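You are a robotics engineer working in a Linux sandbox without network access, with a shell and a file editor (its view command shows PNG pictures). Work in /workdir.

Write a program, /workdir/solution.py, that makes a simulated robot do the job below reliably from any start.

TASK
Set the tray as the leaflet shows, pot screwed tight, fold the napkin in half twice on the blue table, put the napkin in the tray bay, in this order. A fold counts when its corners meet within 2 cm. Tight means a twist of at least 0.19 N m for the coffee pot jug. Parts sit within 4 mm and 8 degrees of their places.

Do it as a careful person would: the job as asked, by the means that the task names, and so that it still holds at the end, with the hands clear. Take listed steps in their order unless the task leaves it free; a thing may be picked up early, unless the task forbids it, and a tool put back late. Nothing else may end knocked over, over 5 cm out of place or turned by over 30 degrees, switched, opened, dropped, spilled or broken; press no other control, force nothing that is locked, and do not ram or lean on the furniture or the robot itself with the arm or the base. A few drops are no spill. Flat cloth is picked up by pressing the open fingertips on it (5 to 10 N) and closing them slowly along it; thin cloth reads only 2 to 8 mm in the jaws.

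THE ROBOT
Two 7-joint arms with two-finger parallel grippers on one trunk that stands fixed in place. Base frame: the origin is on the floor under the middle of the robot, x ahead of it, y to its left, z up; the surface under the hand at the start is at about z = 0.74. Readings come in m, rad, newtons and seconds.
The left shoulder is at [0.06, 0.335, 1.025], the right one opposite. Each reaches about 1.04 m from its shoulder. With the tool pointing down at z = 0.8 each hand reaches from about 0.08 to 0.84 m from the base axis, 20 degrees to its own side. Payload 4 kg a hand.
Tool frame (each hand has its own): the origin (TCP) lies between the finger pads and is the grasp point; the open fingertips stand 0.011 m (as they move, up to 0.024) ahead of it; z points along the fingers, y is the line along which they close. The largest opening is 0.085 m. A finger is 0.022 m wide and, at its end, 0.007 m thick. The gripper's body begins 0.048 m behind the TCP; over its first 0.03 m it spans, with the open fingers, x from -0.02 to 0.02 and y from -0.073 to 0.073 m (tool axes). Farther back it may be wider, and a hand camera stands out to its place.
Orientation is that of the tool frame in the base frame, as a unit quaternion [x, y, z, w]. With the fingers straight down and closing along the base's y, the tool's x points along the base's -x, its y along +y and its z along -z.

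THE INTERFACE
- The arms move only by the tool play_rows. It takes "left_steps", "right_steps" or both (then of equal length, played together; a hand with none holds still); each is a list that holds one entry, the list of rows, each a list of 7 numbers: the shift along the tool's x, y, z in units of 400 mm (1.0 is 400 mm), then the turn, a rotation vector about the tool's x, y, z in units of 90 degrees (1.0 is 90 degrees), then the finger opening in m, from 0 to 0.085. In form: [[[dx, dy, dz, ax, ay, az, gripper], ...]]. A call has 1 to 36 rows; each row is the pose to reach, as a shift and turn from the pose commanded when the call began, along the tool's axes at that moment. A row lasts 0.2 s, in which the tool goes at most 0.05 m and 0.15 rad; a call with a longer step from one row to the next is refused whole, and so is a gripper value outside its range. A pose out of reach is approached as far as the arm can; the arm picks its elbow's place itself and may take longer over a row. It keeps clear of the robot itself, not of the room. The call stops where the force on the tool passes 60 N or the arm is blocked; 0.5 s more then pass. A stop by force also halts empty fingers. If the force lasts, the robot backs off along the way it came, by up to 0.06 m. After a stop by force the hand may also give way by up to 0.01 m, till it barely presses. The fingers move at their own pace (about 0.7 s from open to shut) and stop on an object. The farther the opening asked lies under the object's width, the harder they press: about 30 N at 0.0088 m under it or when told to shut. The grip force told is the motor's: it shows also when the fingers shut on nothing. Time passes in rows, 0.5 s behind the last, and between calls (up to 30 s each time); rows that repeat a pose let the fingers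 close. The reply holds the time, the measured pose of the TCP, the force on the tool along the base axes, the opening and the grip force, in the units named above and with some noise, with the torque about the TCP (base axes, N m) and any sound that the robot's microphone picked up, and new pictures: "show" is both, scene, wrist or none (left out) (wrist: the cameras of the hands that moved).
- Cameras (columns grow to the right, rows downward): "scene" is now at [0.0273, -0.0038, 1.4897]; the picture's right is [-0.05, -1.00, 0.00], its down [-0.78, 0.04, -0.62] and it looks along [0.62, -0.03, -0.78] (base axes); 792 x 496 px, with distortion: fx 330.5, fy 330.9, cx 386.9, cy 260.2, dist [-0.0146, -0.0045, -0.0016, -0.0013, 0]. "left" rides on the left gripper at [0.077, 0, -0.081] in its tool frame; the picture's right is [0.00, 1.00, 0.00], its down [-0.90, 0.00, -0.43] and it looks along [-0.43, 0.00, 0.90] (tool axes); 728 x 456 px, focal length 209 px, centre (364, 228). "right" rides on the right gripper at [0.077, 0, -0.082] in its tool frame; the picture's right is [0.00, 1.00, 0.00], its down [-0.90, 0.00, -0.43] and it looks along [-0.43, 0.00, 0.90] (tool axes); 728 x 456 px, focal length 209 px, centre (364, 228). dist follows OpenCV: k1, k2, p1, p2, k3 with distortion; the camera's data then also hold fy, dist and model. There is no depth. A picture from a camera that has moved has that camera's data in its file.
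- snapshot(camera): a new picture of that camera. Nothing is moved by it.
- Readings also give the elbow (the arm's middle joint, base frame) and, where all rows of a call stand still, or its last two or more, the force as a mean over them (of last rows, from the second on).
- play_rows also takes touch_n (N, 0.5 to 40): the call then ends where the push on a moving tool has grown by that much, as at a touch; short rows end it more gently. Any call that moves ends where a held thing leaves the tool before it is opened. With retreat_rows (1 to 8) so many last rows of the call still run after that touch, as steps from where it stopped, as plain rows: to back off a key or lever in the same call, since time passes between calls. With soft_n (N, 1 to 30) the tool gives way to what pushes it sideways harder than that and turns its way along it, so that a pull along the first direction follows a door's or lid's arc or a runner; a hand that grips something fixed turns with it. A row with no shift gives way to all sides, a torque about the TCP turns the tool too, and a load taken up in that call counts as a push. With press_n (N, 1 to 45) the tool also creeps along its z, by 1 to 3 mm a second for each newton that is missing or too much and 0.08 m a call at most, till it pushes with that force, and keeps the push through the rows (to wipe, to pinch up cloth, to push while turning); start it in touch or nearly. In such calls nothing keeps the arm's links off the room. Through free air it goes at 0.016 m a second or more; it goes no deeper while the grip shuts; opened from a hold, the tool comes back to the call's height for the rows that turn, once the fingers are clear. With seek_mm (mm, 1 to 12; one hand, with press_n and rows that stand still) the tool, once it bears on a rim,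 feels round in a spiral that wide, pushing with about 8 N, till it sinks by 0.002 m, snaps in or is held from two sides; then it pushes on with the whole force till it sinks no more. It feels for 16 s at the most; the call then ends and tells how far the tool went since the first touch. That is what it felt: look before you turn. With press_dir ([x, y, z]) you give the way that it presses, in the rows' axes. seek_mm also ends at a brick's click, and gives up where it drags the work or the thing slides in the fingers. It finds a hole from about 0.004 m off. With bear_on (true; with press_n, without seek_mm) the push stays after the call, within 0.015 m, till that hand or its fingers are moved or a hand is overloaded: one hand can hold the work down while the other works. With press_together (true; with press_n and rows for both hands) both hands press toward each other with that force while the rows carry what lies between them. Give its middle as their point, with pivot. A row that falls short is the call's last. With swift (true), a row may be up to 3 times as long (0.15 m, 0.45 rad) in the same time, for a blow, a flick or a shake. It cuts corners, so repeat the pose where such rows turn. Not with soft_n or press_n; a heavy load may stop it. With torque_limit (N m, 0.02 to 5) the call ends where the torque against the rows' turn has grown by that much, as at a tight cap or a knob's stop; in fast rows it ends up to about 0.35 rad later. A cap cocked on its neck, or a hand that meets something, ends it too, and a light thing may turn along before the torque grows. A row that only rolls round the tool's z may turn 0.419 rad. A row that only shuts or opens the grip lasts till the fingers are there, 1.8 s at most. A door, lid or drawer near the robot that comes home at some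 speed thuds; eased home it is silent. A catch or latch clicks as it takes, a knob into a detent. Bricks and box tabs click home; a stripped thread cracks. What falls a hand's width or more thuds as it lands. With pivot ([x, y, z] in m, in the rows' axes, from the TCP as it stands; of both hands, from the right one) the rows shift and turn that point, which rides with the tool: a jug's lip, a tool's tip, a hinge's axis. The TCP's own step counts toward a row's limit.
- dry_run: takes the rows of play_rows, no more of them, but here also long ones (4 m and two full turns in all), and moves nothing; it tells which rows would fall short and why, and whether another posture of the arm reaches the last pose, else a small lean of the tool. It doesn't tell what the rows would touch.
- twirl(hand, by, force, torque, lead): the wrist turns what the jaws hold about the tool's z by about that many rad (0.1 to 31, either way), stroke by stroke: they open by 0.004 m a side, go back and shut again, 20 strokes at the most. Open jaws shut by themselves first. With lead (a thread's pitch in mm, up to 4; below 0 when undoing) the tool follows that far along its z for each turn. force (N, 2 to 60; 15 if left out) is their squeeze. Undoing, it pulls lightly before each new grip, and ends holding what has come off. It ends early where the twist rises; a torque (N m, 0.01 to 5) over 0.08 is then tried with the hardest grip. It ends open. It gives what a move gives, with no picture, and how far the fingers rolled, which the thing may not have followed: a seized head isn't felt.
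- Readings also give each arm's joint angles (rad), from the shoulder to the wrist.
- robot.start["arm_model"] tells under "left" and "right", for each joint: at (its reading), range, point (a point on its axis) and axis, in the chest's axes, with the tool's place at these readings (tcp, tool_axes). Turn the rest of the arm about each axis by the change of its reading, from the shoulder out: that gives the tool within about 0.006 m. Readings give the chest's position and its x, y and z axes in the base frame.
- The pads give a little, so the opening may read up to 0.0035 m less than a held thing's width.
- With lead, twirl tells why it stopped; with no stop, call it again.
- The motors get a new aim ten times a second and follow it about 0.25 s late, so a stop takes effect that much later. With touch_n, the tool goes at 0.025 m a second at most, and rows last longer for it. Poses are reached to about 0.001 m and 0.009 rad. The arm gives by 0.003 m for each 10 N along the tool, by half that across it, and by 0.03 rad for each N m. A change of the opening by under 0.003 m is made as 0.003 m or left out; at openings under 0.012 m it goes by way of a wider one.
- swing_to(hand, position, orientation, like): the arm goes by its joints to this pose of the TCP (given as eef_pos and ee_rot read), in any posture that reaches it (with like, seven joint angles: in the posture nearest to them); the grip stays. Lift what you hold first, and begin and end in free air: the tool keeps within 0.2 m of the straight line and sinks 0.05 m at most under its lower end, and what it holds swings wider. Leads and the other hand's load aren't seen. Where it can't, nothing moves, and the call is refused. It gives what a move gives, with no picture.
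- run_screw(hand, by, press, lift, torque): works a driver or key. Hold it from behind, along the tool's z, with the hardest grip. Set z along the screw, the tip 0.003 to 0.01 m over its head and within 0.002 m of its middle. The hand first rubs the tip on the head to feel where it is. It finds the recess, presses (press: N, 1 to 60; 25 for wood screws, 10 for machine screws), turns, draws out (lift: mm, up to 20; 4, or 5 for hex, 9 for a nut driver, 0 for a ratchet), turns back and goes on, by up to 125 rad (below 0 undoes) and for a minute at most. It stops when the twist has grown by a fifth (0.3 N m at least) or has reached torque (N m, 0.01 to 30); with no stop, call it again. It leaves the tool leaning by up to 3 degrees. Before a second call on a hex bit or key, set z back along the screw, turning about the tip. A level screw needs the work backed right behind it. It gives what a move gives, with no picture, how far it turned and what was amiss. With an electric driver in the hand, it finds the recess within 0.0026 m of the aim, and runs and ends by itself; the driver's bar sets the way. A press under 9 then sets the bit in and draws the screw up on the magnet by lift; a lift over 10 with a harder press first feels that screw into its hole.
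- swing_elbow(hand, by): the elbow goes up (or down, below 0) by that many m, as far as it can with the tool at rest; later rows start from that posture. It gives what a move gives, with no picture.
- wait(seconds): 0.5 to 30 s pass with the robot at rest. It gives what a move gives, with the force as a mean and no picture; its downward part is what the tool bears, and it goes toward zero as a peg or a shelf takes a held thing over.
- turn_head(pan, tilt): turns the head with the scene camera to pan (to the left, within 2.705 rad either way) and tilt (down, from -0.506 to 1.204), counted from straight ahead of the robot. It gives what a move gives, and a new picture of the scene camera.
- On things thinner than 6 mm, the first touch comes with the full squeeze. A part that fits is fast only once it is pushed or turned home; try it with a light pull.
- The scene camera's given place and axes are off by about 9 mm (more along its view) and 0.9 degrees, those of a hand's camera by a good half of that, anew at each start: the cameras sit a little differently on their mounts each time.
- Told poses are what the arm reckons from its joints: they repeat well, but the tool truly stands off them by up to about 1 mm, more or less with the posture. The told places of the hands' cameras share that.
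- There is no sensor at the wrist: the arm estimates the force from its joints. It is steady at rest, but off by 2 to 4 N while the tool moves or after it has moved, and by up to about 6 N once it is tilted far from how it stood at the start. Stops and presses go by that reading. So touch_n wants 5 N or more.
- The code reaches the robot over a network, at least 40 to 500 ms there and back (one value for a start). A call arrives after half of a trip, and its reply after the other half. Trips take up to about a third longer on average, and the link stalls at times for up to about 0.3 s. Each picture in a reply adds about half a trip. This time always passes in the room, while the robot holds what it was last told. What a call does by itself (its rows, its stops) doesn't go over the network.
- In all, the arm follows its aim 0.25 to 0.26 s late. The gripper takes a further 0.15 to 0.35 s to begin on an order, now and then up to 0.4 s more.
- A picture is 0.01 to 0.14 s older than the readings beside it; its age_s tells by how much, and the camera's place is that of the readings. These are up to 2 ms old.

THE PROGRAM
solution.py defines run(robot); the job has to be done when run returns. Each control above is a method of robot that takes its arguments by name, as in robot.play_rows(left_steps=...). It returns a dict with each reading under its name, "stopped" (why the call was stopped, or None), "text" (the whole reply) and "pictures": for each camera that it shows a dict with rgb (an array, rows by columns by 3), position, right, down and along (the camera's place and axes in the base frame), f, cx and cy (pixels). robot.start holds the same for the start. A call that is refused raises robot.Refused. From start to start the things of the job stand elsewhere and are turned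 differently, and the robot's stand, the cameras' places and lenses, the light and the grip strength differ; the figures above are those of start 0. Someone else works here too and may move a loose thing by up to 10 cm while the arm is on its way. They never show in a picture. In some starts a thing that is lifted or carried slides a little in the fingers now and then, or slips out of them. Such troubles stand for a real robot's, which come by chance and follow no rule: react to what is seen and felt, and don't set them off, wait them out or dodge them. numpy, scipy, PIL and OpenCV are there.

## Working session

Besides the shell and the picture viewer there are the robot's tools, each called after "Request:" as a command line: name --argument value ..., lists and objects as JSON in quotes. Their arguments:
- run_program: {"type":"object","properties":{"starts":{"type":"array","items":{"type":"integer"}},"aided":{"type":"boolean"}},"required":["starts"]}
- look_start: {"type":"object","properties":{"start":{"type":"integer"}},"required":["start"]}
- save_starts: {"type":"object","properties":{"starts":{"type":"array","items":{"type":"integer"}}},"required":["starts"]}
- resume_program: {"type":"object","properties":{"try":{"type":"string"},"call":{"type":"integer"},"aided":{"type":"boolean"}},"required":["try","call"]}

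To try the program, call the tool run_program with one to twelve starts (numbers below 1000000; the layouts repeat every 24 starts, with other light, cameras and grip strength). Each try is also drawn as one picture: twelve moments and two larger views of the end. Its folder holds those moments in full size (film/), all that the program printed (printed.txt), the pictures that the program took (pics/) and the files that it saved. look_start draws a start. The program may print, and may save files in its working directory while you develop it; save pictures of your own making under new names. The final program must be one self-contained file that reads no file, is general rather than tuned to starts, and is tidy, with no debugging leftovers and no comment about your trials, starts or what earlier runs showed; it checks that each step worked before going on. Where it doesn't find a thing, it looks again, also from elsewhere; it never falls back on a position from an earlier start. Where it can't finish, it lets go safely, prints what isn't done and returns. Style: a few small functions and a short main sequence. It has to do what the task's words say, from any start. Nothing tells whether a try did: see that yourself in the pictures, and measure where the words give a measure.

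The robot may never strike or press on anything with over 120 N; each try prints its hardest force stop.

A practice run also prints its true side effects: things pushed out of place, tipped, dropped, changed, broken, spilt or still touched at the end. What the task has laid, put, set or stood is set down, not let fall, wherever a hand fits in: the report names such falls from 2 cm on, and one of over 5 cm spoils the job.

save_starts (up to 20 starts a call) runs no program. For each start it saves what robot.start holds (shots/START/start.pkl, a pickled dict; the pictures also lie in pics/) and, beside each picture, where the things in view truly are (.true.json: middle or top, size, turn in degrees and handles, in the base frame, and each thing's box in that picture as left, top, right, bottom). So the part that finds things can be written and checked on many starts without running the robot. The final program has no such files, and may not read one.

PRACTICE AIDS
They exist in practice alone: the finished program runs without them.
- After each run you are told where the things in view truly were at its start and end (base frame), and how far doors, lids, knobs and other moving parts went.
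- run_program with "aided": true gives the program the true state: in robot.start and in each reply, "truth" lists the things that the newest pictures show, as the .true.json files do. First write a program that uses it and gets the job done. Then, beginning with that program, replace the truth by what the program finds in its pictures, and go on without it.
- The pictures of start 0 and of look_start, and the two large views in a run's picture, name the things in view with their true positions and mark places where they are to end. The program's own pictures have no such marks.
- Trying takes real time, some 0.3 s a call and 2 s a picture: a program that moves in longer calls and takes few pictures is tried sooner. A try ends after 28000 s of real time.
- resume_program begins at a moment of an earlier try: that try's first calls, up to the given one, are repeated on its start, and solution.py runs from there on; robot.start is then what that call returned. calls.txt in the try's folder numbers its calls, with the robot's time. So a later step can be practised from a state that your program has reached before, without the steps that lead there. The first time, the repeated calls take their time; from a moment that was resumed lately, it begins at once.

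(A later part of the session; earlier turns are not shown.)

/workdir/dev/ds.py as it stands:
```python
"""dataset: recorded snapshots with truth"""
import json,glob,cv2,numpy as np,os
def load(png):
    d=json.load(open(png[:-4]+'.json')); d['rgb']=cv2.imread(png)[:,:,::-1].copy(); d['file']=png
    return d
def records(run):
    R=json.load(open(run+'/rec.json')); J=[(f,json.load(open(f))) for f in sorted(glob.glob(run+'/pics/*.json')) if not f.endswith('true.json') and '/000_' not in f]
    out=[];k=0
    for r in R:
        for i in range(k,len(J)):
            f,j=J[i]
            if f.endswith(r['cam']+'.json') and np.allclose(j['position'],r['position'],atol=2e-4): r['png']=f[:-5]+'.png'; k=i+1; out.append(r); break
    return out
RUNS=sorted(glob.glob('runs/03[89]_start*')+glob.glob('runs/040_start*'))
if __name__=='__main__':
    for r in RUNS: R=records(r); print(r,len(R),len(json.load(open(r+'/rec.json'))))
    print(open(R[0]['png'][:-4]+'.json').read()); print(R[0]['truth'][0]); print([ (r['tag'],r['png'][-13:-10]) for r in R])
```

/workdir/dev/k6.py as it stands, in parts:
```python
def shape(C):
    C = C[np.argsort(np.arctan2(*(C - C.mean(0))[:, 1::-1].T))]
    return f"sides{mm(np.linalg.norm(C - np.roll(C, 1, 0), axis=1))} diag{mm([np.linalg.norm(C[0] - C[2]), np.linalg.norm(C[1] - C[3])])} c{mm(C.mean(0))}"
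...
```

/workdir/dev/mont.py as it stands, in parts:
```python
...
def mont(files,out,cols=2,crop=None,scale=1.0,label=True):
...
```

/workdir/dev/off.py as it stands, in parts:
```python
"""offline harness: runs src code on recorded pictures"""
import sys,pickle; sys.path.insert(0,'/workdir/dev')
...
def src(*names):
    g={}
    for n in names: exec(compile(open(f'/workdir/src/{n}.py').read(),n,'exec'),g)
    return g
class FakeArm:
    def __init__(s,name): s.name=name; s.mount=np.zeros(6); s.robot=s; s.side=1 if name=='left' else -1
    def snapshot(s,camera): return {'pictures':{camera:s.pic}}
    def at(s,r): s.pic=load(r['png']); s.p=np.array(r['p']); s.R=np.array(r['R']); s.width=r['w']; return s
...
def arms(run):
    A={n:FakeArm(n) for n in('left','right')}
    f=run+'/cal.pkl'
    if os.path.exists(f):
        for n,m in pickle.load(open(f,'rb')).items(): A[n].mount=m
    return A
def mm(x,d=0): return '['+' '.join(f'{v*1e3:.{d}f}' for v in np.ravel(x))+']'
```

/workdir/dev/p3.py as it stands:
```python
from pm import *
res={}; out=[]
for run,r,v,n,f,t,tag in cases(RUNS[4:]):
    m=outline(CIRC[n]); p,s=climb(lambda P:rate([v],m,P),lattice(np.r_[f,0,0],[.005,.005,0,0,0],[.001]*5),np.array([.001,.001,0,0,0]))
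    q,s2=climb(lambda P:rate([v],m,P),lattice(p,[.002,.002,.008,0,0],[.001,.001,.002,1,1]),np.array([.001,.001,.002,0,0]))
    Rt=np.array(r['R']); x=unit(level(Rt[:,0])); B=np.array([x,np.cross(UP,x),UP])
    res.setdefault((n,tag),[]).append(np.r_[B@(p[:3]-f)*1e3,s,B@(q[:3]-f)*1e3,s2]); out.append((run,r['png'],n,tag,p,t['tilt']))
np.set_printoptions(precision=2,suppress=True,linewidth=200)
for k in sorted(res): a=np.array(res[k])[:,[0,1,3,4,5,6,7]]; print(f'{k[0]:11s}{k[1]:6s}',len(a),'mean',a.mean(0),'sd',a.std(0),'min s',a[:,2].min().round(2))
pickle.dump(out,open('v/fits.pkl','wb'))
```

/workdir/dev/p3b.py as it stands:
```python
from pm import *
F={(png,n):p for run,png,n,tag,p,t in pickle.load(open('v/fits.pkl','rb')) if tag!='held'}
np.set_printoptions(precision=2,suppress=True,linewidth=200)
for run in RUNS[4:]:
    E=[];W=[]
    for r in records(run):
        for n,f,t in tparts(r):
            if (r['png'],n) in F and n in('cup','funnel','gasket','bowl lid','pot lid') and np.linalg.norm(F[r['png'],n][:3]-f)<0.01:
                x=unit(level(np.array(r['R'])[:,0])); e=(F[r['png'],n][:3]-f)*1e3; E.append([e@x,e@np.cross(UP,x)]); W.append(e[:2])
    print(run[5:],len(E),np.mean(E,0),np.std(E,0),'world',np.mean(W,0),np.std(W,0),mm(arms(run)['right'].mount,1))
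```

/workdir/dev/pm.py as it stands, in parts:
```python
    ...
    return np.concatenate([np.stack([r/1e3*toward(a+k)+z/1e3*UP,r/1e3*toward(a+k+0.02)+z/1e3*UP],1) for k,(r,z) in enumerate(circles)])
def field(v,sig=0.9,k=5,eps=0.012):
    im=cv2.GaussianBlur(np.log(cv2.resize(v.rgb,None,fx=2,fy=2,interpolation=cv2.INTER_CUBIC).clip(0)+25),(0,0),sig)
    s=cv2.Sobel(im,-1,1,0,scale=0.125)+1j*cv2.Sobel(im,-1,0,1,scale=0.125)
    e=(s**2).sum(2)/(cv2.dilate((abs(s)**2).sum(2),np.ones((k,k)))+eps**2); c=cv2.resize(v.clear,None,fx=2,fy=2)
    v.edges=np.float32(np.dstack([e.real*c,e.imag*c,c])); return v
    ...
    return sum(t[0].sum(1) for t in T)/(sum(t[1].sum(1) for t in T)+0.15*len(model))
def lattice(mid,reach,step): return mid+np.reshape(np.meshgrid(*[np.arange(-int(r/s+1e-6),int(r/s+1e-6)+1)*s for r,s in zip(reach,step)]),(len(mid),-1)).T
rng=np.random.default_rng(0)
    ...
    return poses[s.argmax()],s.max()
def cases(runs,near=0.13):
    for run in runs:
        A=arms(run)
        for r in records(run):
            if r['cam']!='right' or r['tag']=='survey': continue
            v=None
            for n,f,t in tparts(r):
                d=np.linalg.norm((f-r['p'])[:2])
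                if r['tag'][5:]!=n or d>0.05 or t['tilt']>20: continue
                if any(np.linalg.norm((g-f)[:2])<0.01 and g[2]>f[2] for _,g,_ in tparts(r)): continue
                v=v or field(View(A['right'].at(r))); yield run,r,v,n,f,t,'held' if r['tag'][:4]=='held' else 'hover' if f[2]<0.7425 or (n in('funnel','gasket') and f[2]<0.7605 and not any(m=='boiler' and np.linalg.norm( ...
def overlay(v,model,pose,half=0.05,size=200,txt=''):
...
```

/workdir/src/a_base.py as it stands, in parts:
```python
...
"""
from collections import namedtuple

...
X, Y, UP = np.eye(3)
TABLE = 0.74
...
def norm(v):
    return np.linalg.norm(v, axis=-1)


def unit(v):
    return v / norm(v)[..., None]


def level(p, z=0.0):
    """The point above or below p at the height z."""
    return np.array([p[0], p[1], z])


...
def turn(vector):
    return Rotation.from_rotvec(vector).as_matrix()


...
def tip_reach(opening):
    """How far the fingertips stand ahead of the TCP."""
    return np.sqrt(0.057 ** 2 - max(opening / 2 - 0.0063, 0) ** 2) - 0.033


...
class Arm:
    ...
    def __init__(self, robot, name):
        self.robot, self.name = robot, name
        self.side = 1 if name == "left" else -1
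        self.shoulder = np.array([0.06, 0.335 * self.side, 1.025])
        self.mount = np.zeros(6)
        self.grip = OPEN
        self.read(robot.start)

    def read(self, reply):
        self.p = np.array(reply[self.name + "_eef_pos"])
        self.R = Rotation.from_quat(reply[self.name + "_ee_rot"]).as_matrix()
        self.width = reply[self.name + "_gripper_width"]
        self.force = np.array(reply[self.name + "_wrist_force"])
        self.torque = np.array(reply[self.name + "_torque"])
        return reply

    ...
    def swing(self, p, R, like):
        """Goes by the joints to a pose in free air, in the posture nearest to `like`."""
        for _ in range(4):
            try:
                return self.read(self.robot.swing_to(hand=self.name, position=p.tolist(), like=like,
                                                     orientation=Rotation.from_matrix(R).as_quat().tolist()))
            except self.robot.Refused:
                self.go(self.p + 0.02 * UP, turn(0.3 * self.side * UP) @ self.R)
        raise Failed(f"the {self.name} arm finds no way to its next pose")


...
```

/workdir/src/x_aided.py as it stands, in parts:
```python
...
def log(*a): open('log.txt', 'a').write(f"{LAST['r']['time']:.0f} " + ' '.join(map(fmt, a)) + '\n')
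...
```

View /workdir/v/m.png

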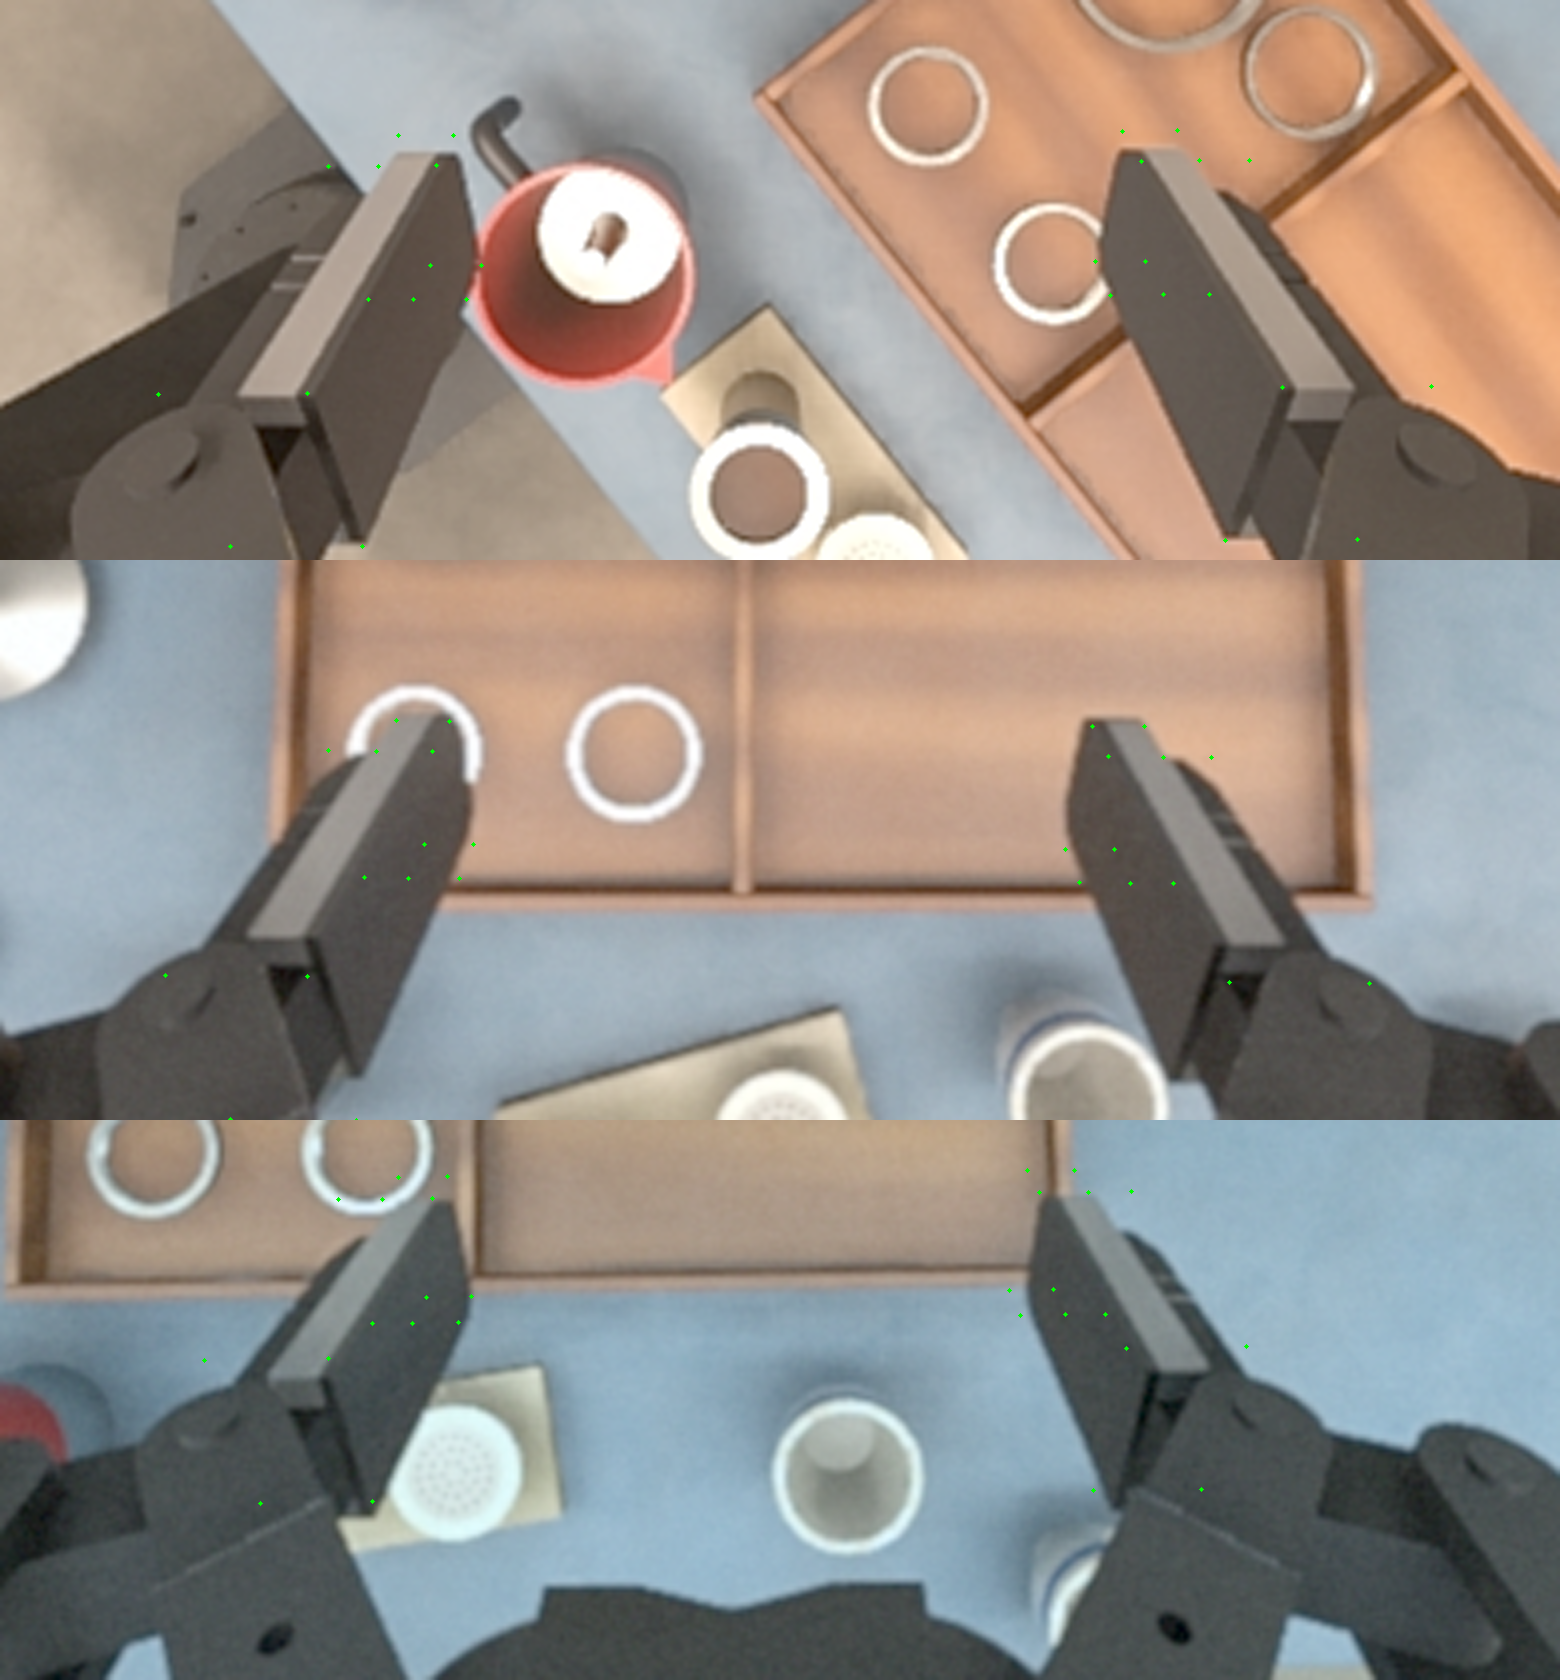

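```bash
cd /workdir; cat > src/d_view.py <<'EOF'
# ---------------------------------------------------------------- pictures

def hand_boxes(opening):
    """Boxes (least and most x, y, z in the tool frame) that fill one half of the gripper, its camera and the wrist."""
    pad, tip = opening * 500, tip_reach(opening) * 1000
    return np.array([(-11, 11, pad, pad + 7, tip - 6, tip), (-11, 11, pad, pad + 13, tip - 37, tip - 6),
                     (-17, 17, pad, pad + 32, -48, tip - 37), (-20, 20, 0, pad / 3 + 61, -78, -48),
                     (-55, 92, 0, 25, -110, -78), (-38, 38, 0, 60, -110, -78),
                     (-45, 85, 0, 45, -180, -150)]).reshape(-1, 3, 2) / 1000


def lattice(middle, reach, step):
    """Evenly spaced points that lie within `reach` of the middle along each axis."""
    counts = np.floor(np.divide(reach, step) + 1e-6)
    axes = np.meshgrid(*(np.arange(-count, count + 1) for count in counts), indexing="ij")
    return middle + np.stack(axes, -1) * step


def sample(image, pixels):
    """The image's values at pixels of any layout."""
    flat = np.float32(pixels).reshape(-1, 2)
    rows = np.resize(flat, (len(flat) // 4096 + 1, 4096, 2))
    values = cv2.remap(image, rows, None, cv2.INTER_LINEAR).reshape(-1, *image.shape[2:])
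    return values[:len(flat)].reshape(*pixels.shape[:-1], *image.shape[2:])


class View:
    """A picture from a hand's camera, with its edges as complex numbers: twice their direction, 1 at their crest."""

    def __init__(self, arm):
        picture = arm.robot.snapshot(camera=arm.name)["pictures"][arm.name]
        self.arm, self.p, self.R, self.width = arm, arm.p, arm.R, arm.width
        self.lens = np.array([[picture["f"], 0, picture["cx"] - 0.5],
                              [0, picture["f"], picture["cy"] - 0.5], [0, 0, 0.5]]) + np.outer([0.25, 0.25, 0], UP)
        self.told_eye = np.array(picture["position"])
        self.told_axes = Rotation.from_matrix(np.column_stack([picture[k] for k in ("right", "down", "along")]))
        self.rgb = np.float32(cv2.resize(picture["rgb"], None, fx=2, fy=2, interpolation=cv2.INTER_CUBIC))
        smooth = cv2.GaussianBlur(np.log(self.rgb + 25), (0, 0), 0.9)
        slope = cv2.Sobel(smooth, -1, 1, 0, scale=0.125) + 1j * cv2.Sobel(smooth, -1, 0, 1, scale=0.125)
        crest = cv2.dilate((abs(slope) ** 2).sum(2), np.ones((5, 5)))
        self.edges = np.complex64((slope ** 2).sum(2) / (crest + 0.012 ** 2))[..., None].view(np.float32)
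        self.mask_fingers()

    def mask_fingers(self):
        self.clear = np.ones(self.rgb.shape[:2], np.float32)
        for box in hand_boxes(self.width)[:4]:
            for half in (1, -1):
                corners = np.reshape(np.meshgrid(*box), (3, -1)).T * [1, half, 1]
                cv2.fillConvexPoly(self.clear, cv2.convexHull(np.int32(self.pixels(self.p + corners @ self.R.T))), 0)
        self.clear = cv2.erode(self.clear, np.ones((9, 9)), borderValue=0)

    def camera(self):
        """The camera's place and its matrix from directions to pixels, set right by what is known of its mount."""
        twist = turn(self.R @ self.arm.twist)
        eye = self.p + twist @ (self.told_eye - self.p + self.R @ self.arm.shift)
        return eye, self.lens @ (twist @ self.told_axes.as_matrix()).T

    def pixels(self, points):
        eye, matrix = self.camera()
        seen = (points - eye) @ matrix.T
        return seen[..., :2] / np.maximum(seen[..., 2:], 0.003)

    def rays(self, pixels):
        return unit(np.c_[pixels, np.ones(len(pixels))] @ np.linalg.inv(self.camera()[1]).T)


def rate(views, strokes):
    """How well sets of short strokes (set, stroke, end, xyz) lie on edges in the views, from 0 to 1."""
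    total, seen = 0.0, 0.15 * strokes.shape[1]
    for view in views:
        pixels = view.pixels(strokes)
        way, clear = (pixels[:, :, 1] - pixels[:, :, 0]) @ [1, -1j], sample(view.clear, pixels[:, :, 0])
        edges = sample(view.edges, pixels[:, :, 0]) @ [1, 1j]
        total -= (clear * (edges * way ** 2).real / (abs(way) ** 2 + 1e-12)).sum(1)
        seen += clear.sum(1)
    return total / seen


def climb(merit, guesses, spread):
    """The best-rated point near the best of the guesses, and its rating."""
    dice, marks = np.random.default_rng(0), np.concatenate([merit(some) for some in chunks(guesses)])
    for scale in 0.72 ** np.arange(7):
        best = np.argsort(-marks)[:10]
        tries = guesses[best].repeat(15, 0) + dice.normal(size=(15 * len(best), len(spread))) * spread * scale
        guesses, marks = np.r_[guesses[best], tries], np.r_[marks[best], merit(tries)]
    return guesses[marks.argmax()], marks.max()


def chunks(items):
    return np.array_split(items, len(items) // 2000 + 1)


def strokes_along(corners, count):
    """Short strokes along the lines from corner to corner."""
    starts, ends = np.array(corners[:-1])[:, None, None], np.array(corners[1:])[:, None, None]
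    shares = (np.arange(count)[:, None, None] + [[0.5], [0.52]]) / count
    return (starts + shares * (ends - starts)).reshape(-1, 2, 3)


def fit_pads(views):
    """Shifts the camera on its mount till the finger pads lie where the pictures show them."""
    view = copy.copy(views[0])
    view.edges, view.clear = np.mean([other.edges for other in views], 0), np.ones_like(view.clear)
    inner, outer, tip, root = view.width / 2, view.width / 2 + 0.007, tip_reach(view.width), -0.0265
    pad = strokes_along([(0.011, inner, root), (0.011, outer, root), (0.011, outer, tip), (0.011, inner, tip),
                         (-0.011, inner, tip), (-0.011, inner, root)], 12)
    pads = view.p + np.r_[pad, pad * [1, -1, 1]] @ view.R.T
    shift, mark = climb(lambda shifts: rate([view], pads - (shifts @ view.R.T)[:, None, None]),
                     lattice(0, [0.018] * 3, [0.001, 0.001, 0.002]).reshape(-1, 3), [0.001] * 3)
    view.arm.shift = view.arm.shift + shift
    for view in views:
        view.mask_fingers()
    return mark


def shared_spots(views):
    """For each pair of views, the pixels of spots on the table that both show."""
    sift, spots, pairs = cv2.SIFT_create(2500, contrastThreshold=0.008), [], []
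    cells = lattice(level(np.mean([view.p for view in views], 0), TABLE), (0.45, 0.5, 0), 0.0012)[:, :, 0]
    for view in views:
        pixels = view.pixels(cells)
        clear = cv2.erode(np.uint8(sample(view.clear, pixels)), np.ones((9, 9)))
        keys, looks = sift.detectAndCompute(np.uint8(sample(view.rgb.mean(2), pixels)), clear)
        places = cv2.KeyPoint_convert(keys) - 0.25
        found = view.pixels(cells[0, 0] + 0.0012 * places @ [Y, X])
        for other, other_places, other_found, other_looks in spots:
            near = np.uint8(norm(places[:, None] - other_places) < 30)
            alike = [two[0] for two in cv2.BFMatcher().knnMatch(looks, other_looks, k=2, mask=near)
                     if len(two) == 2 and two[0].distance < 0.7 * two[1].distance]
            pairs.append((view, found[[m.queryIdx for m in alike]], other, other_found[[m.trainIdx for m in alike]]))
        spots.append((view, places, found, looks))
    return pairs


def calibrate(views):
    """Finds how the camera sits on its mount: the pads tell its shift, rays that must cross tell its twist."""
    def misses(twist):
        arm.twist, errors = twist, []
        for view, pixels, other, other_pixels in pairs:
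            base, ray = unit(other.camera()[0] - view.camera()[0]), other.rays(other_pixels)
            normal = np.cross(base, view.rays(pixels))
            errors.append((normal * ray).sum(1) / np.hypot(norm(normal), norm(np.cross(base, ray))))
        return np.concatenate(errors)

    arm = views[0].arm
    fit_pads(views)
    pairs = shared_spots(views)
    for scale in (0.01, 0.003):
        arm.twist = least_squares(misses, arm.twist, loss="cauchy", f_scale=scale, x_scale=0.01).x
        m = fit_pads(views)
    return m


EOF
sed -i 's/^from collections import namedtuple/import copy\nfrom collections import namedtuple/; s/        self.mount = np.zeros(6)/        self.shift, self.twist = np.zeros((2, 3))/' src/a_base.py
sed -i 's/s.mount=np.zeros(6)/s.shift,s.twist=np.zeros((2,3))/; s/A\[n\].mount=m/A[n].shift,A[n].twist=m/' dev/off.py
cat > dev/p1.py <<'EOF'
from off import *; import time
globals().update(src('a_base','d_view'))
for run in RUNS[int(sys.argv[1])::2]:
    R=records(run); A={n:FakeArm(n) for n in('left','right')}; t=time.time(); s=run[5:]
    for n,a in A.items():
        V=[View(a.at(r)) for r in R if r['tag']=='survey' and r['cam']==n]; m=calibrate(V); s+=f' {n} {mm(a.shift,1)} {mm(a.twist,1)} {m:.2f}'
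    pickle.dump({n:(a.shift,a.twist) for n,a in A.items()},open(run+'/cal.pkl','wb'))
    print(s,round(time.time()-t,1),flush=True)
EOF
python - <<'EOF'
s=open('/workdir/dev/pm.py').read()
a=s.index('def field'); b=s.index('def cases')
s=s[:a]+'''def posed(model,P): return P[:,None,None,:3]+(np.einsum('nij,mkj->nmki',turn(np.c_[P[:,3:5],np.zeros(len(P))]),model) if P[:,3:].any() else model)
def lat(*a): l=lattice(*a); return l.reshape(-1,l.shape[-1])
'''+s[b:].replace("field(View(A['right'].at(r)))","View(A['right'].at(r))")
open('/workdir/dev/pm.py','w').write(s)
s=open('/workdir/dev/p3.py').read().replace('rate([v],m,P)','rate([v],posed(m,P))').replace('lattice(','lat(')
open('/workdir/dev/p3.py','w').write(s)
s=open('/workdir/dev/p3b.py').read().replace(",mm(arms(run)['right'].mount,1)","")
open('/workdir/dev/p3b.py','w').write(s)
EOF
export OMP_NUM_THREADS=1 OPENBLAS_NUM_THREADS=1; (python dev/p1.py 0 > v/o0.txt & python dev/p1.py 1 > v/o1.txt; wait); sort v/o0.txt v/o1.txt; python dev/p3.py >v/o2.txt; python dev/p3b.py
```

```text
038_start0 left [2.1 5.1 1.7] [9.5 16.5 5.5] 0.37 right [-1.6 -1.6 3.9] [-3.6 -0.6 3.8] 0.38 9.1
038_start10 left [-1.0 -0.9 4.0] [5.1 0.6 10.0] 0.38 right [-3.7 0.3 1.0] [-6.2 6.3 4.2] 0.30 8.6
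038_start13 left [2.7 1.0 4.9] [-7.4 6.2 -6.5] 0.34 right [-2.8 2.9 -11.8] [-12.1 -0.7 2.1] 0.36 8.6
038_start2 left [-1.0 -8.3 -6.0] [4.0 -5.0 5.4] 0.35 right [4.5 -0.8 -8.8] [2.3 6.1 -2.0] 0.39 8.3
039_start0 left [2.2 5.1 1.7] [9.4 17.4 4.8] 0.37 right [-1.6 -1.6 3.9] [-3.9 -0.5 3.9] 0.37 8.6
039_start10 left [-1.9 -1.2 2.2] [4.2 2.5 9.0] 0.38 right [-3.5 0.5 0.5] [-6.0 6.0 4.3] 0.31 8.4
039_start13 left [2.7 0.9 4.9] [-8.0 5.8 -6.5] 0.35 right [-2.8 2.9 -11.7] [-12.6 -1.1 2.0] 0.36 8.4
039_start2 left [-1.0 -8.3 -6.1] [4.2 -5.0 5.1] 0.35 right [4.4 -0.8 -8.8] [2.7 5.5 -1.8] 0.39 8.0
039_start3 left [6.0 -3.8 -6.9] [5.3 3.9 -7.6] 0.38 right [2.3 -1.6 -10.1] [-0.4 2.4 -4.0] 0.38 8.2
039_start9 left [2.1 5.9 9.2] [5.0 2.9 -4.7] 0.33 right [2.7 -2.3 -5.7] [3.2 -1.2 -0.3] 0.36 8.4
040_start1 left [1.2 0.2 4.5] [0.2 -3.6 -11.2] 0.33 right [5.4 2.1 -3.9] [4.5 -2.9 -1.9] 0.35 9.2
040_start11 left [0.1 -2.7 9.9] [10.0 0.0 5.0] 0.34 right [-10.7 1.7 1.9] [10.5 -0.9 9.5] 0.36 9.3
040_start12 left [-1.1 -3.1 2.6] [0.1 2.0 -6.5] 0.39 right [4.3 0.9 6.0] [1.7 4.6 -8.5] 0.31 9.1
040_start14 left [1.8 -0.7 2.9] [-4.7 -1.2 -0.0] 0.37 right [-4.9 1.1 -0.5] [-0.0 -2.7 3.8] 0.39 9.0
040_start15 left [-3.5 -6.8 7.6] [11.6 6.8 -3.0] 0.36 right [5.0 -0.8 0.5] [4.6 4.9 0.1] 0.38 8.5
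040_start16 left [-1.9 -3.5 2.4] [-5.0 -1.1 0.5] 0.38 right [3.1 -8.5 -2.3] [-3.2 4.5 -4.8] 0.38 8.6
040_start17 left [-1.9 -1.6 4.4] [-8.8 -8.5 4.8] 0.33 right [2.0 1.0 -0.4] [0.4 4.7 -4.5] 0.37 8.7
040_start4 left [-4.2 3.5 14.0] [3.8 -2.7 5.9] 0.33 right [1.6 -1.5 -9.2] [2.5 -12.6 4.9] 0.35 8.9
040_start5 left [-6.9 -1.5 2.9] [-6.0 -17.4 6.2] 0.36 right [3.2 -0.9 -2.8] [-1.0 -2.7 6.9] 0.39 8.5
040_start6 left [1.0 1.8 6.3] [12.1 -0.8 11.5] 0.36 right [3.4 -0.0 3.7] [-2.2 5.8 0.8] 0.41 8.6
040_start7 left [-0.6 -3.2 5.5] [10.9 -0.9 0.8] 0.37 right [-0.1 -1.0 6.4] [-6.5 6.0 -1.1] 0.33 9.4
040_start8 left [-4.3 -3.1 15.0] [-1.5 -5.1 4.6] 0.36 right [0.7 3.1 -3.8] [2.0 11.7 -9.3] 0.41 8.8
039_start0 12 [-0.03 -0.2 ] [0.18 0.6 ] world [ 0.23 -0.12] [0.31 0.52]
039_start10 14 [-0.12 -0.75] [0.43 0.72] world [ 0.67 -0.59] [0.46 0.51]
039_start13 12 [-0.86  0.2 ] [0.4 0.3] world [-0.83 -0.3 ] [0.33 0.37]
039_start2 12 [0.74 0.31] [0.38 1.09] world [0.4  0.67] [0.49 1.06]
039_start3 12 [-0.42 -0.12] [0.62 0.33] world [-0.42 -0.36] [0.49 0.37]
039_start9 6 [ 0.01 -0.37] [0.55 0.27] world [ 0.17 -0.39] [0.45 0.36]
040_start1 12 [-0.42  1.47] [0.5 0.5] world [-1.03  1.16] [0.54 0.38]
040_start11 12 [ 0.5 -0.8] [0.38 0.48] world [ 0.82 -0.51] [0.45 0.38]
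040_start12 12 [-0.8   0.28] [0.5  0.37] world [-0.83 -0.09] [0.55 0.32]
040_start14 12 [ 0.03 -0.39] [0.28 0.56] world [ 0.3  -0.35] [0.23 0.53]
040_start15 12 [-0.67 -0.29] [0.42 0.4 ] world [-0.35 -0.56] [0.37 0.55]
040_start16 12 [-1.18 -0.27] [0.67 0.42] world [-1.   -0.81] [0.34 0.55]
040_start17 12 [-0.09  0.  ] [0.38 0.61] world [ 0.09 -0.03] [0.42 0.58]
040_start4 12 [2.25 0.06] [0.49 0.35] world [1.85 0.58] [0.58 1.15]
040_start5 14 [0.41 0.17] [0.47 0.35] world [0.22 0.25] [0.39 0.52]
040_start6 12 [-0.55 -0.07] [0.5  0.43] world [-0.58 -0.24] [0.51 0.3 ]
040_start7 12 [-0.78  0.12] [0.6  0.55] world [-0.8 -0.4] [0.6  0.35]
040_start8 12 [ 0.04 -0.62] [0.55 0.46] world [ 0.31 -0.45] [0.62 0.46]
```

```bash
cd /workdir; cat > dev/p5.py <<'EOF'
from pm import *
from scipy.optimize import minimize
Vs=[]
for run in RUNS[4:]:
    A=arms(run); V=[View(A['right'].at(r)) for r in records(run) if r['tag']=='survey' and r['cam']=='right']
    v=copy.copy(V[0]); v.edges=np.mean([o.edges for o in V],0); v.clear=np.ones_like(v.clear); v.rgb=np.median([o.rgb for o in V],0)[480:800,360:1100].copy(); Vs.append(v)
pickle.dump([{k:x for k,x in v.__dict__.items()} for v in Vs],open('v/pads.pkl','wb'))
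ims=[]
for k in(0,13,6,12):
    v=Vs[k]; e=np.hypot(*v.edges.transpose(2,0,1))[480:800,360:1100]; im=cv2.resize(np.uint8(np.dstack([e]*3).clip(0,1)*255),None,fx=2,fy=2)
    inner, outer, tip, root = v.width / 2, v.width / 2 + 0.007, tip_reach(v.width), -0.0265
    pad = strokes_along([(0.011, inner, root), (0.011, outer, root), (0.011, outer, tip), (0.011, inner, tip),(-0.011, inner, tip), (-0.011, inner, root)], 12)
    for p in v.pixels(v.p+np.r_[pad,pad*[1,-1,1]][:,0]@v.R.T): cv2.circle(im,(int((p[0]-360+.5)*2),int((p[1]-480+.5)*2)),1,(0,0,255),-1)
    ims.append(im[:480])
mont(ims,'v/m.png',1)
EOF
rm -f v/m.png; python dev/p5.py
```

```text
(no output)
```

View /workdir/v/m.png

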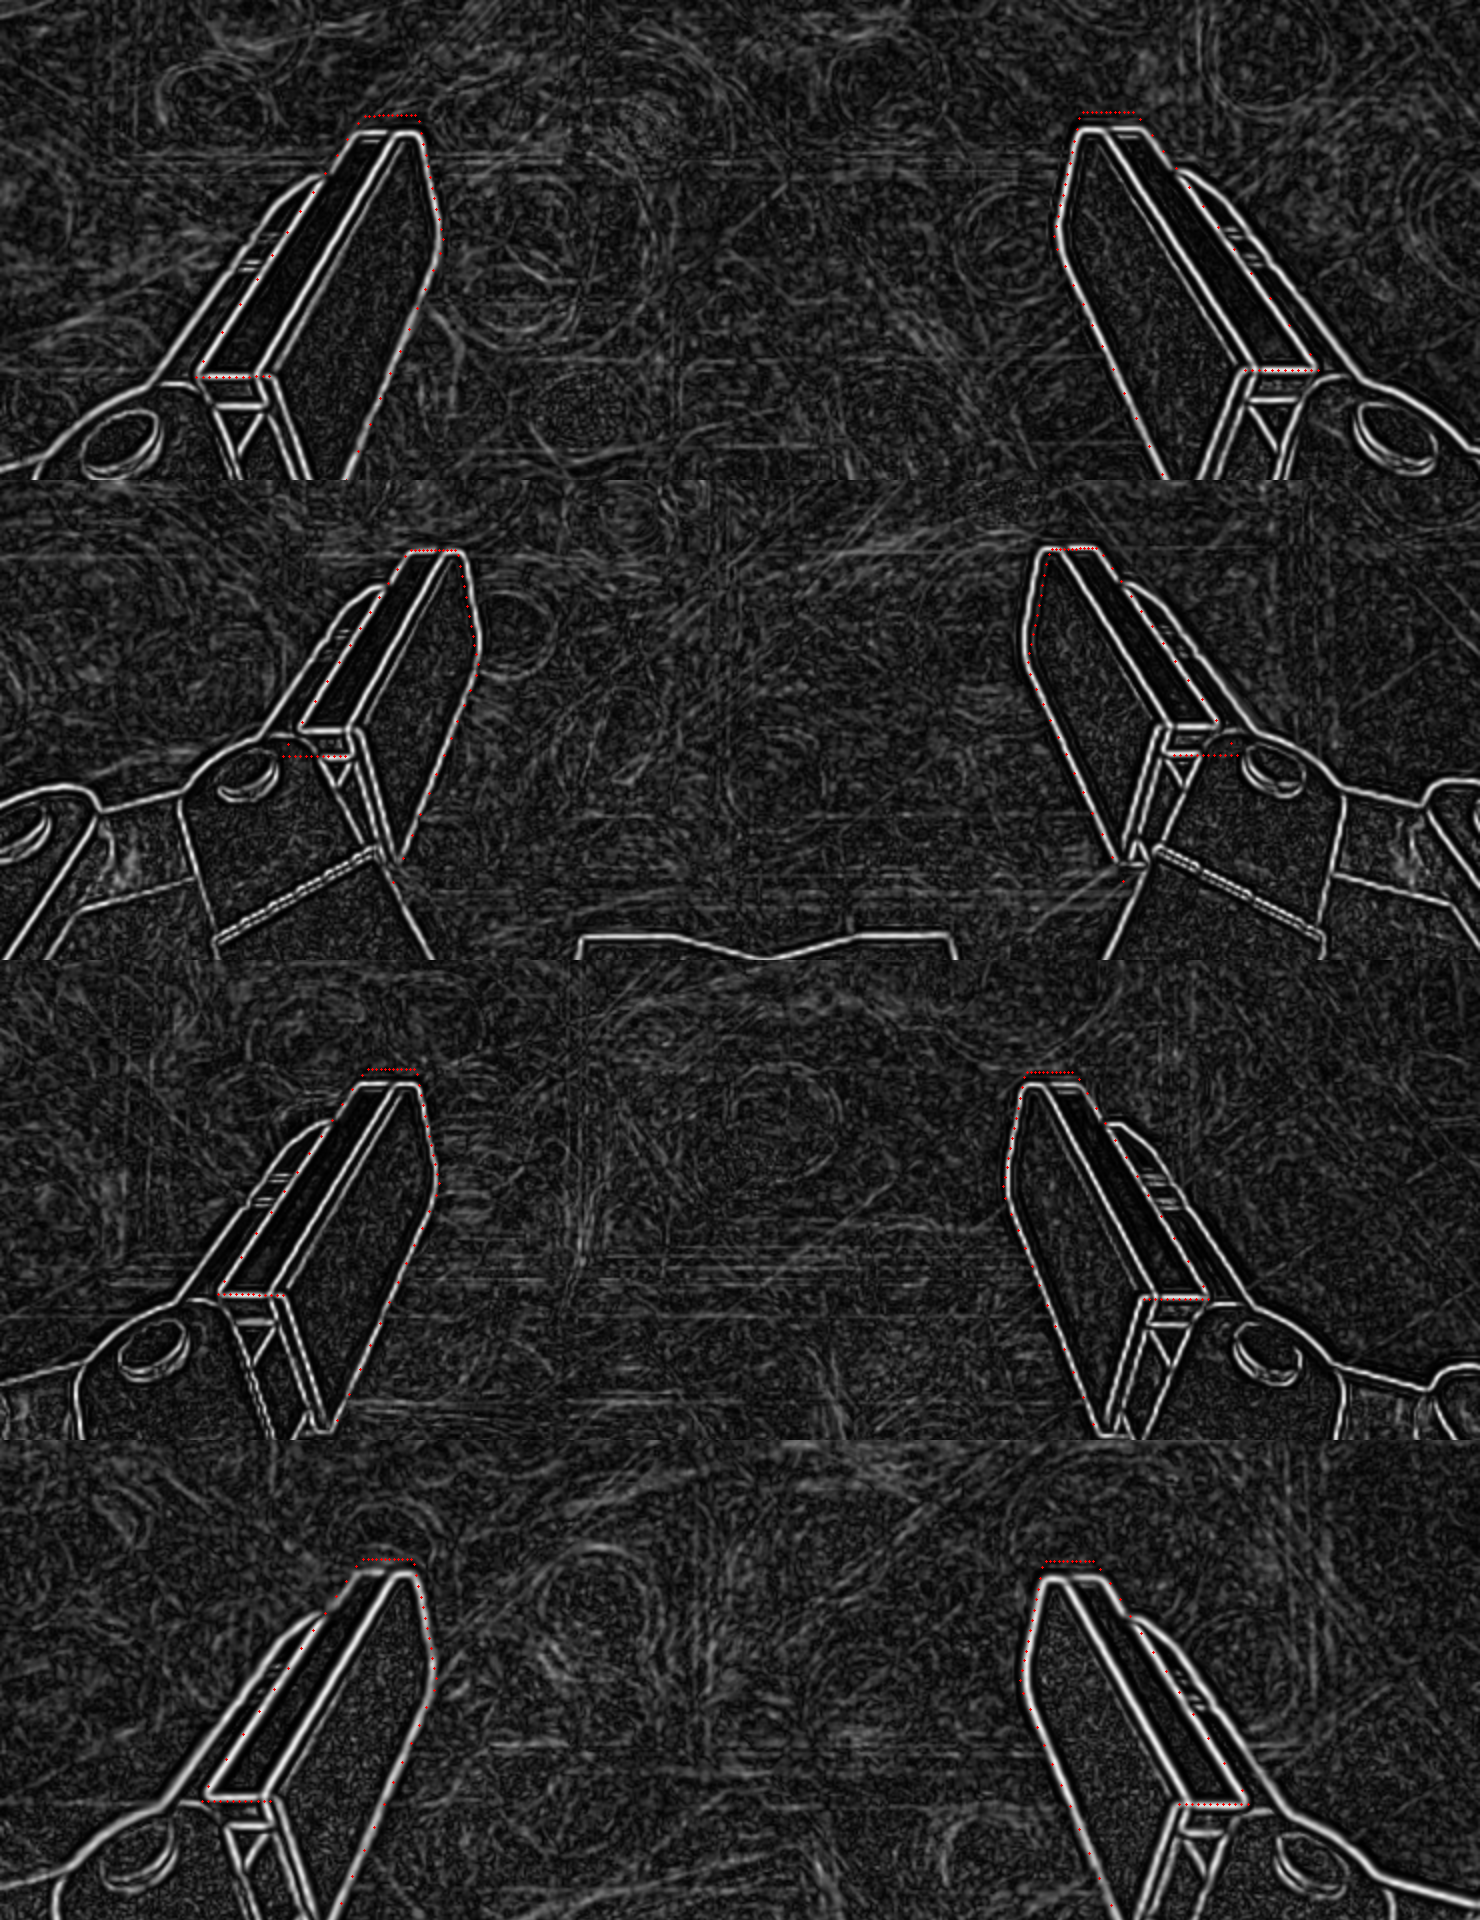

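```bash
cd /workdir; cat > dev/p5b.py <<'EOF'
from pm import *
from scipy.optimize import minimize
Vs=[]
for d in pickle.load(open('v/pads.pkl','rb')): v=View.__new__(View); v.__dict__.update(d); Vs.append(v)
def model(q,w):
    hx,lx,inn,out,tip,root,rx=q/1e3; inn+=0.0425; out+=0.0425
    pad=np.r_[strokes_along([(rx,inn+0.001,root),(rx,out,root)],8),strokes_along([(hx,out,-0.022),(hx,out,tip),(hx,inn,tip),(lx,inn,tip),(lx,inn,-0.022)],12)]
    return np.r_[pad,pad*[1,-1,1]]
q=np.array([11,-11,0,7.3,11,-24,11.]); S=[np.zeros(3)]*len(Vs)
for it in range(5):
    M=[]
    for k,v in enumerate(Vs):
        pads=v.p+model(q,v.width)@v.R.T
        S[k],m=climb(lambda s:rate([v],pads-(s@v.R.T)[:,None,None]),lat(np.zeros(3),[0.005]*3,[0.0007,0.0007,0.001]),[0.0006]*3); M.append(m)
    def f(x):
        d=x[7:]/1e3
        return -np.mean([rate([v],(v.p+(model(np.r_[11,-11,x[2:6],11],v.width)-s-d)@v.R.T)[None])[0] for v,s in zip(Vs,S)])
    x0=np.r_[q,0,0,0]; r=minimize(f,x0,method='Powell',options=dict(maxfev=500,xtol=0.01)); q[2:6]=r.x[2:6]; print(np.round(q,2),np.round(np.mean(M),3),np.round(min(M),3),-r.fun,mm(np.mean(S,0),2),flush=True)
print(np.round(np.array(S)*1e3,1).T)
print('mean total shift',mm(np.mean([v.arm.shift+s for v,s in zip(Vs,S)],0),2))
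EOF
time python dev/p5b.py
```

```text
[ 11.   -11.     0.27   7.31  10.83 -23.96  11.  ] 0.34 0.282 0.35816003412425945 [0.98 0.21 1.49]
[ 11.   -11.     0.56   7.3   10.63 -23.85  11.  ] 0.385 0.338 0.4281495169295666 [0.62 0.01 1.83]
[ 11.   -11.     0.59   7.31  10.56 -23.81  11.  ] 0.444 0.371 0.4459276535318106 [0.57 0.02 1.91]
[ 11.   -11.     0.59   7.31  10.56 -23.81  11.  ] 0.447 0.377 0.4467788422849912 [0.59 0.01 1.90]
[ 11.   -11.     0.6    7.31  10.55 -23.8   11.  ] 0.447 0.376 0.44698269813385294 [0.58 0.02 1.90]
[[ 0.7  0.6  0.7  0.7  0.6  0.7  0.5  0.6  0.4  0.5  0.5  0.5  0.7  0.5
   0.5  0.7  0.5  0.7]
 [ 0.   0.1  0.1 -0.   0.1 -0.1 -0.   0.  -0.1  0.1 -0.  -0.   0.   0.
   0.   0.   0.1  0. ]
 [ 2.1  2.1  2.1  2.   2.1  2.   2.   2.2  1.6  2.2  2.2  2.2  2.1 -1.3
   2.1  2.2  2.3  2.1]]
mean total shift [1.38 -0.30 -0.12]
real	0m9.944s
user	0m9.604s
sys	0m0.700s
```

```bash
cd /workdir; python - <<'EOF'
s=open('src/d_view.py').read()
a=s.index('    inner, outer, tip, root = view.width'); b=s.index('    pads = view.p + np.r_')
s=s[:a]+'''    pad = np.r_[strokes_along([(11, 44, -23.8), (11, 49.8, -23.8)], 8),
                strokes_along([(11, 49.8, -22), (11, 49.8, 10.5), (11, 43.1, 10.5), (-11, 43.1, 10.5),
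                               (-11, 43.1, -22)], 12)] / 1000
'''+s[b:]
s=s.replace("lattice(0, [0.018] * 3, [0.001, 0.001, 0.002]).reshape(-1, 3), [0.001] * 3)","lattice(0, [reach] * 3, [0.001, 0.001, 0.002]).reshape(-1, 3), [0.001] * 3)").replace("def fit_pads(views):","def fit_pads(views, reach):").replace("    fit_pads(views)\n    pairs","    fit_pads(views, 0.02)\n    pairs").replace("m = fit_pads(views)","m = fit_pads(views, 0.004)")
open('src/d_view.py','w').write(s)
EOF
export OMP_NUM_THREADS=1 OPENBLAS_NUM_THREADS=1; (python dev/p1.py 0 > v/o0.txt & python dev/p1.py 1 > v/o1.txt; wait); sort v/o0.txt v/o1.txt | tr -d '[]' | awk '{for(i=3;i<=17;i++)s[i]+=$i; m1=(m1==""||$9<m1)?$9:m1; m2=(m2==""||$17<m2)?$17:m2} END{for(i=3;i<=17;i++)printf "%.2f ",s[i]/NR; print "min",m1,m2}'; python dev/p3.py; python dev/p3b.py
```

```text
-0.31 -1.26 4.23 2.23 0.24 1.47 0.47 0.00 1.05 -0.25 -0.50 0.55 0.46 -0.80 0.43 min 0.45 0.36
boiler     held   18 mean [ 1.3  -0.47  0.39  0.91 -0.61 -1.37  0.43] sd [0.93 0.81 0.05 1.01 1.01 1.3  0.05] min s 0.28
boiler     hover  18 mean [ 1.24 -0.15  0.45  1.34 -0.17  0.55  0.46] sd [0.52 0.6  0.06 0.56 0.63 1.06 0.05] min s 0.35
boiler     set    19 mean [ 0.76 -0.17  0.41  0.7  -0.21 -0.49  0.42] sd [0.87 1.11 0.05 0.96 1.11 1.58 0.04] min s 0.33
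bowl lid   held   20 mean [ 1.48 -0.36  0.33  1.13 -0.38 -3.07  0.37] sd [0.85 1.21 0.04 1.07 1.14 2.44 0.04] min s 0.28
bowl lid   hover  17 mean [ 1.26 -0.17  0.49  0.9  -0.15 -1.98  0.51] sd [0.81 0.77 0.06 0.89 0.78 1.05 0.05] min s 0.37
bowl lid   set    23 mean [ 1.16 -0.39  0.45  0.98 -0.38 -1.3   0.46] sd [0.79 1.   0.06 0.84 0.94 1.78 0.05] min s 0.36
cup        held   32 mean [ 1.7  -0.11  0.39  0.86 -0.09 -1.78  0.48] sd [0.68 0.71 0.07 0.73 0.64 0.78 0.07] min s 0.28
cup        hover  33 mean [ 1.55  0.02  0.52  0.85  0.03 -2.35  0.61] sd [0.57 0.51 0.08 0.72 0.54 0.65 0.06] min s 0.38
cup        set    32 mean [ 1.21  0.03  0.55  0.62  0.02 -1.95  0.61] sd [0.68 0.59 0.07 0.8  0.6  0.66 0.06] min s 0.42
funnel     held   18 mean [ 2.04  0.06  0.44  1.31 -0.09 -1.3   0.49] sd [0.57 0.74 0.04 0.95 0.64 1.35 0.05] min s 0.37
funnel     hover  18 mean [ 1.5  -0.07  0.56  0.75 -0.11 -2.08  0.61] sd [0.52 0.59 0.03 0.6  0.62 0.59 0.03] min s 0.5
funnel     set    18 mean [ 1.61  0.27  0.42  1.33  0.23 -1.04  0.43] sd [0.67 0.57 0.04 0.83 0.55 1.28 0.03] min s 0.35
gasket     held   18 mean [ 2.02 -0.4   0.3  -0.67 -0.09 -4.51  0.44] sd [0.62 0.94 0.04 0.9  0.64 1.2  0.04] min s 0.25
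gasket     hover  18 mean [ 1.46  0.03  0.43  0.13  0.16 -3.52  0.61] sd [0.58 0.75 0.07 0.78 0.68 0.6  0.04] min s 0.33
gasket     set    18 mean [ 1.35  0.1   0.39  0.29  0.08 -3.1   0.49] sd [0.69 0.67 0.06 0.77 0.67 0.83 0.03] min s 0.26
jug        held   17 mean [ 1.51 -0.01  0.32  0.04 -0.02 -3.14  0.37] sd [0.83 0.54 0.04 1.7  0.49 2.98 0.03] min s 0.26
jug        hover  18 mean [ 1.29 -0.3   0.45  0.79 -0.28 -1.22  0.46] sd [0.74 0.61 0.03 1.4  0.6  3.03 0.03] min s 0.4
pot lid    held   18 mean [ 1.88  0.14  0.34  1.27  0.01 -1.18  0.4 ] sd [0.69 0.57 0.07 0.61 0.54 0.89 0.04] min s 0.24
pot lid    hover  19 mean [ 1.13  0.24  0.51  0.96  0.25 -0.64  0.53] sd [0.71 0.67 0.07 0.76 0.67 0.85 0.06] min s 0.37
pot lid    set    18 mean [1.19 0.33 0.46 1.25 0.43 0.53 0.47] sd [0.99 0.73 0.06 1.1  0.98 2.26 0.05] min s 0.3
sugar bowl held   17 mean [ 2.59 -0.23  0.33  1.61 -0.38 -2.99  0.37] sd [1.73 1.24 0.07 1.54 1.27 2.11 0.08] min s 0.22
sugar bowl hover  18 mean [ 1.89  0.04  0.4   0.38 -0.01 -4.68  0.44] sd [1.01 0.86 0.05 1.27 0.81 1.22 0.07] min s 0.31
sugar bowl set    17 mean [ 1.73  0.01  0.42  1.23 -0.2  -2.06  0.44] sd [0.83 1.09 0.08 1.12 1.09 1.63 0.09] min s 0.3
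039_start0 12 [ 1.65 -0.07] [0.21 0.6 ] world [1.59 0.7 ] [0.22 0.25]
039_start10 14 [ 1.3  -0.69] [0.45 0.82] world [1.67 0.18] [0.4  0.27]
039_start13 12 [0.53 0.28] [0.43 0.28] world [0.31 0.37] [0.51 0.37]
039_start2 12 [2.34 0.3 ] [0.73 0.47] world [1.74 1.34] [0.47 1.14]
039_start3 12 [ 1.18 -0.02] [0.59 0.32] world [ 1.   -0.14] [0.54 0.73]
039_start9 6 [ 1.7 -0.1] [0.55 0.26] world [1.62 0.37] [0.55 0.48]
040_start1 12 [0.86 1.69] [0.53 0.47] world [-0.02  1.83] [0.68 0.54]
040_start11 12 [ 2.02 -0.71] [0.33 0.47] world [2.11 0.05] [0.31 0.59]
040_start12 12 [0.54 0.29] [0.5  0.29] world [0.37 0.39] [0.58 0.32]
040_start14 12 [ 1.47 -0.28] [0.26 0.56] world [1.52 0.3 ] [0.23 0.41]
040_start15 12 [ 1.02 -0.38] [0.46 0.44] world [ 1.13 -0.02] [0.38 0.41]
040_start16 12 [0.45 0.04] [0.71 0.38] world [ 0.29 -0.06] [0.45 0.75]
040_start17 12 [1.48 0.21] [0.37 0.63] world [1.46 0.48] [0.39 0.53]
040_start4 12 [ 1.94 -0.13] [0.47 0.33] world [1.59 0.38] [0.59 1.03]
040_start5 14 [1.95 0.42] [0.41 0.39] world [1.56 0.76] [0.49 1.02]
040_start6 12 [1.14 0.16] [0.45 0.43] world [0.84 0.45] [0.62 0.64]
040_start7 12 [1.13 0.01] [0.57 0.61] world [0.83 0.32] [0.87 0.66]
040_start8 12 [ 1.53 -0.51] [0.54 0.45] world [1.58 0.24] [0.52 0.53]
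```

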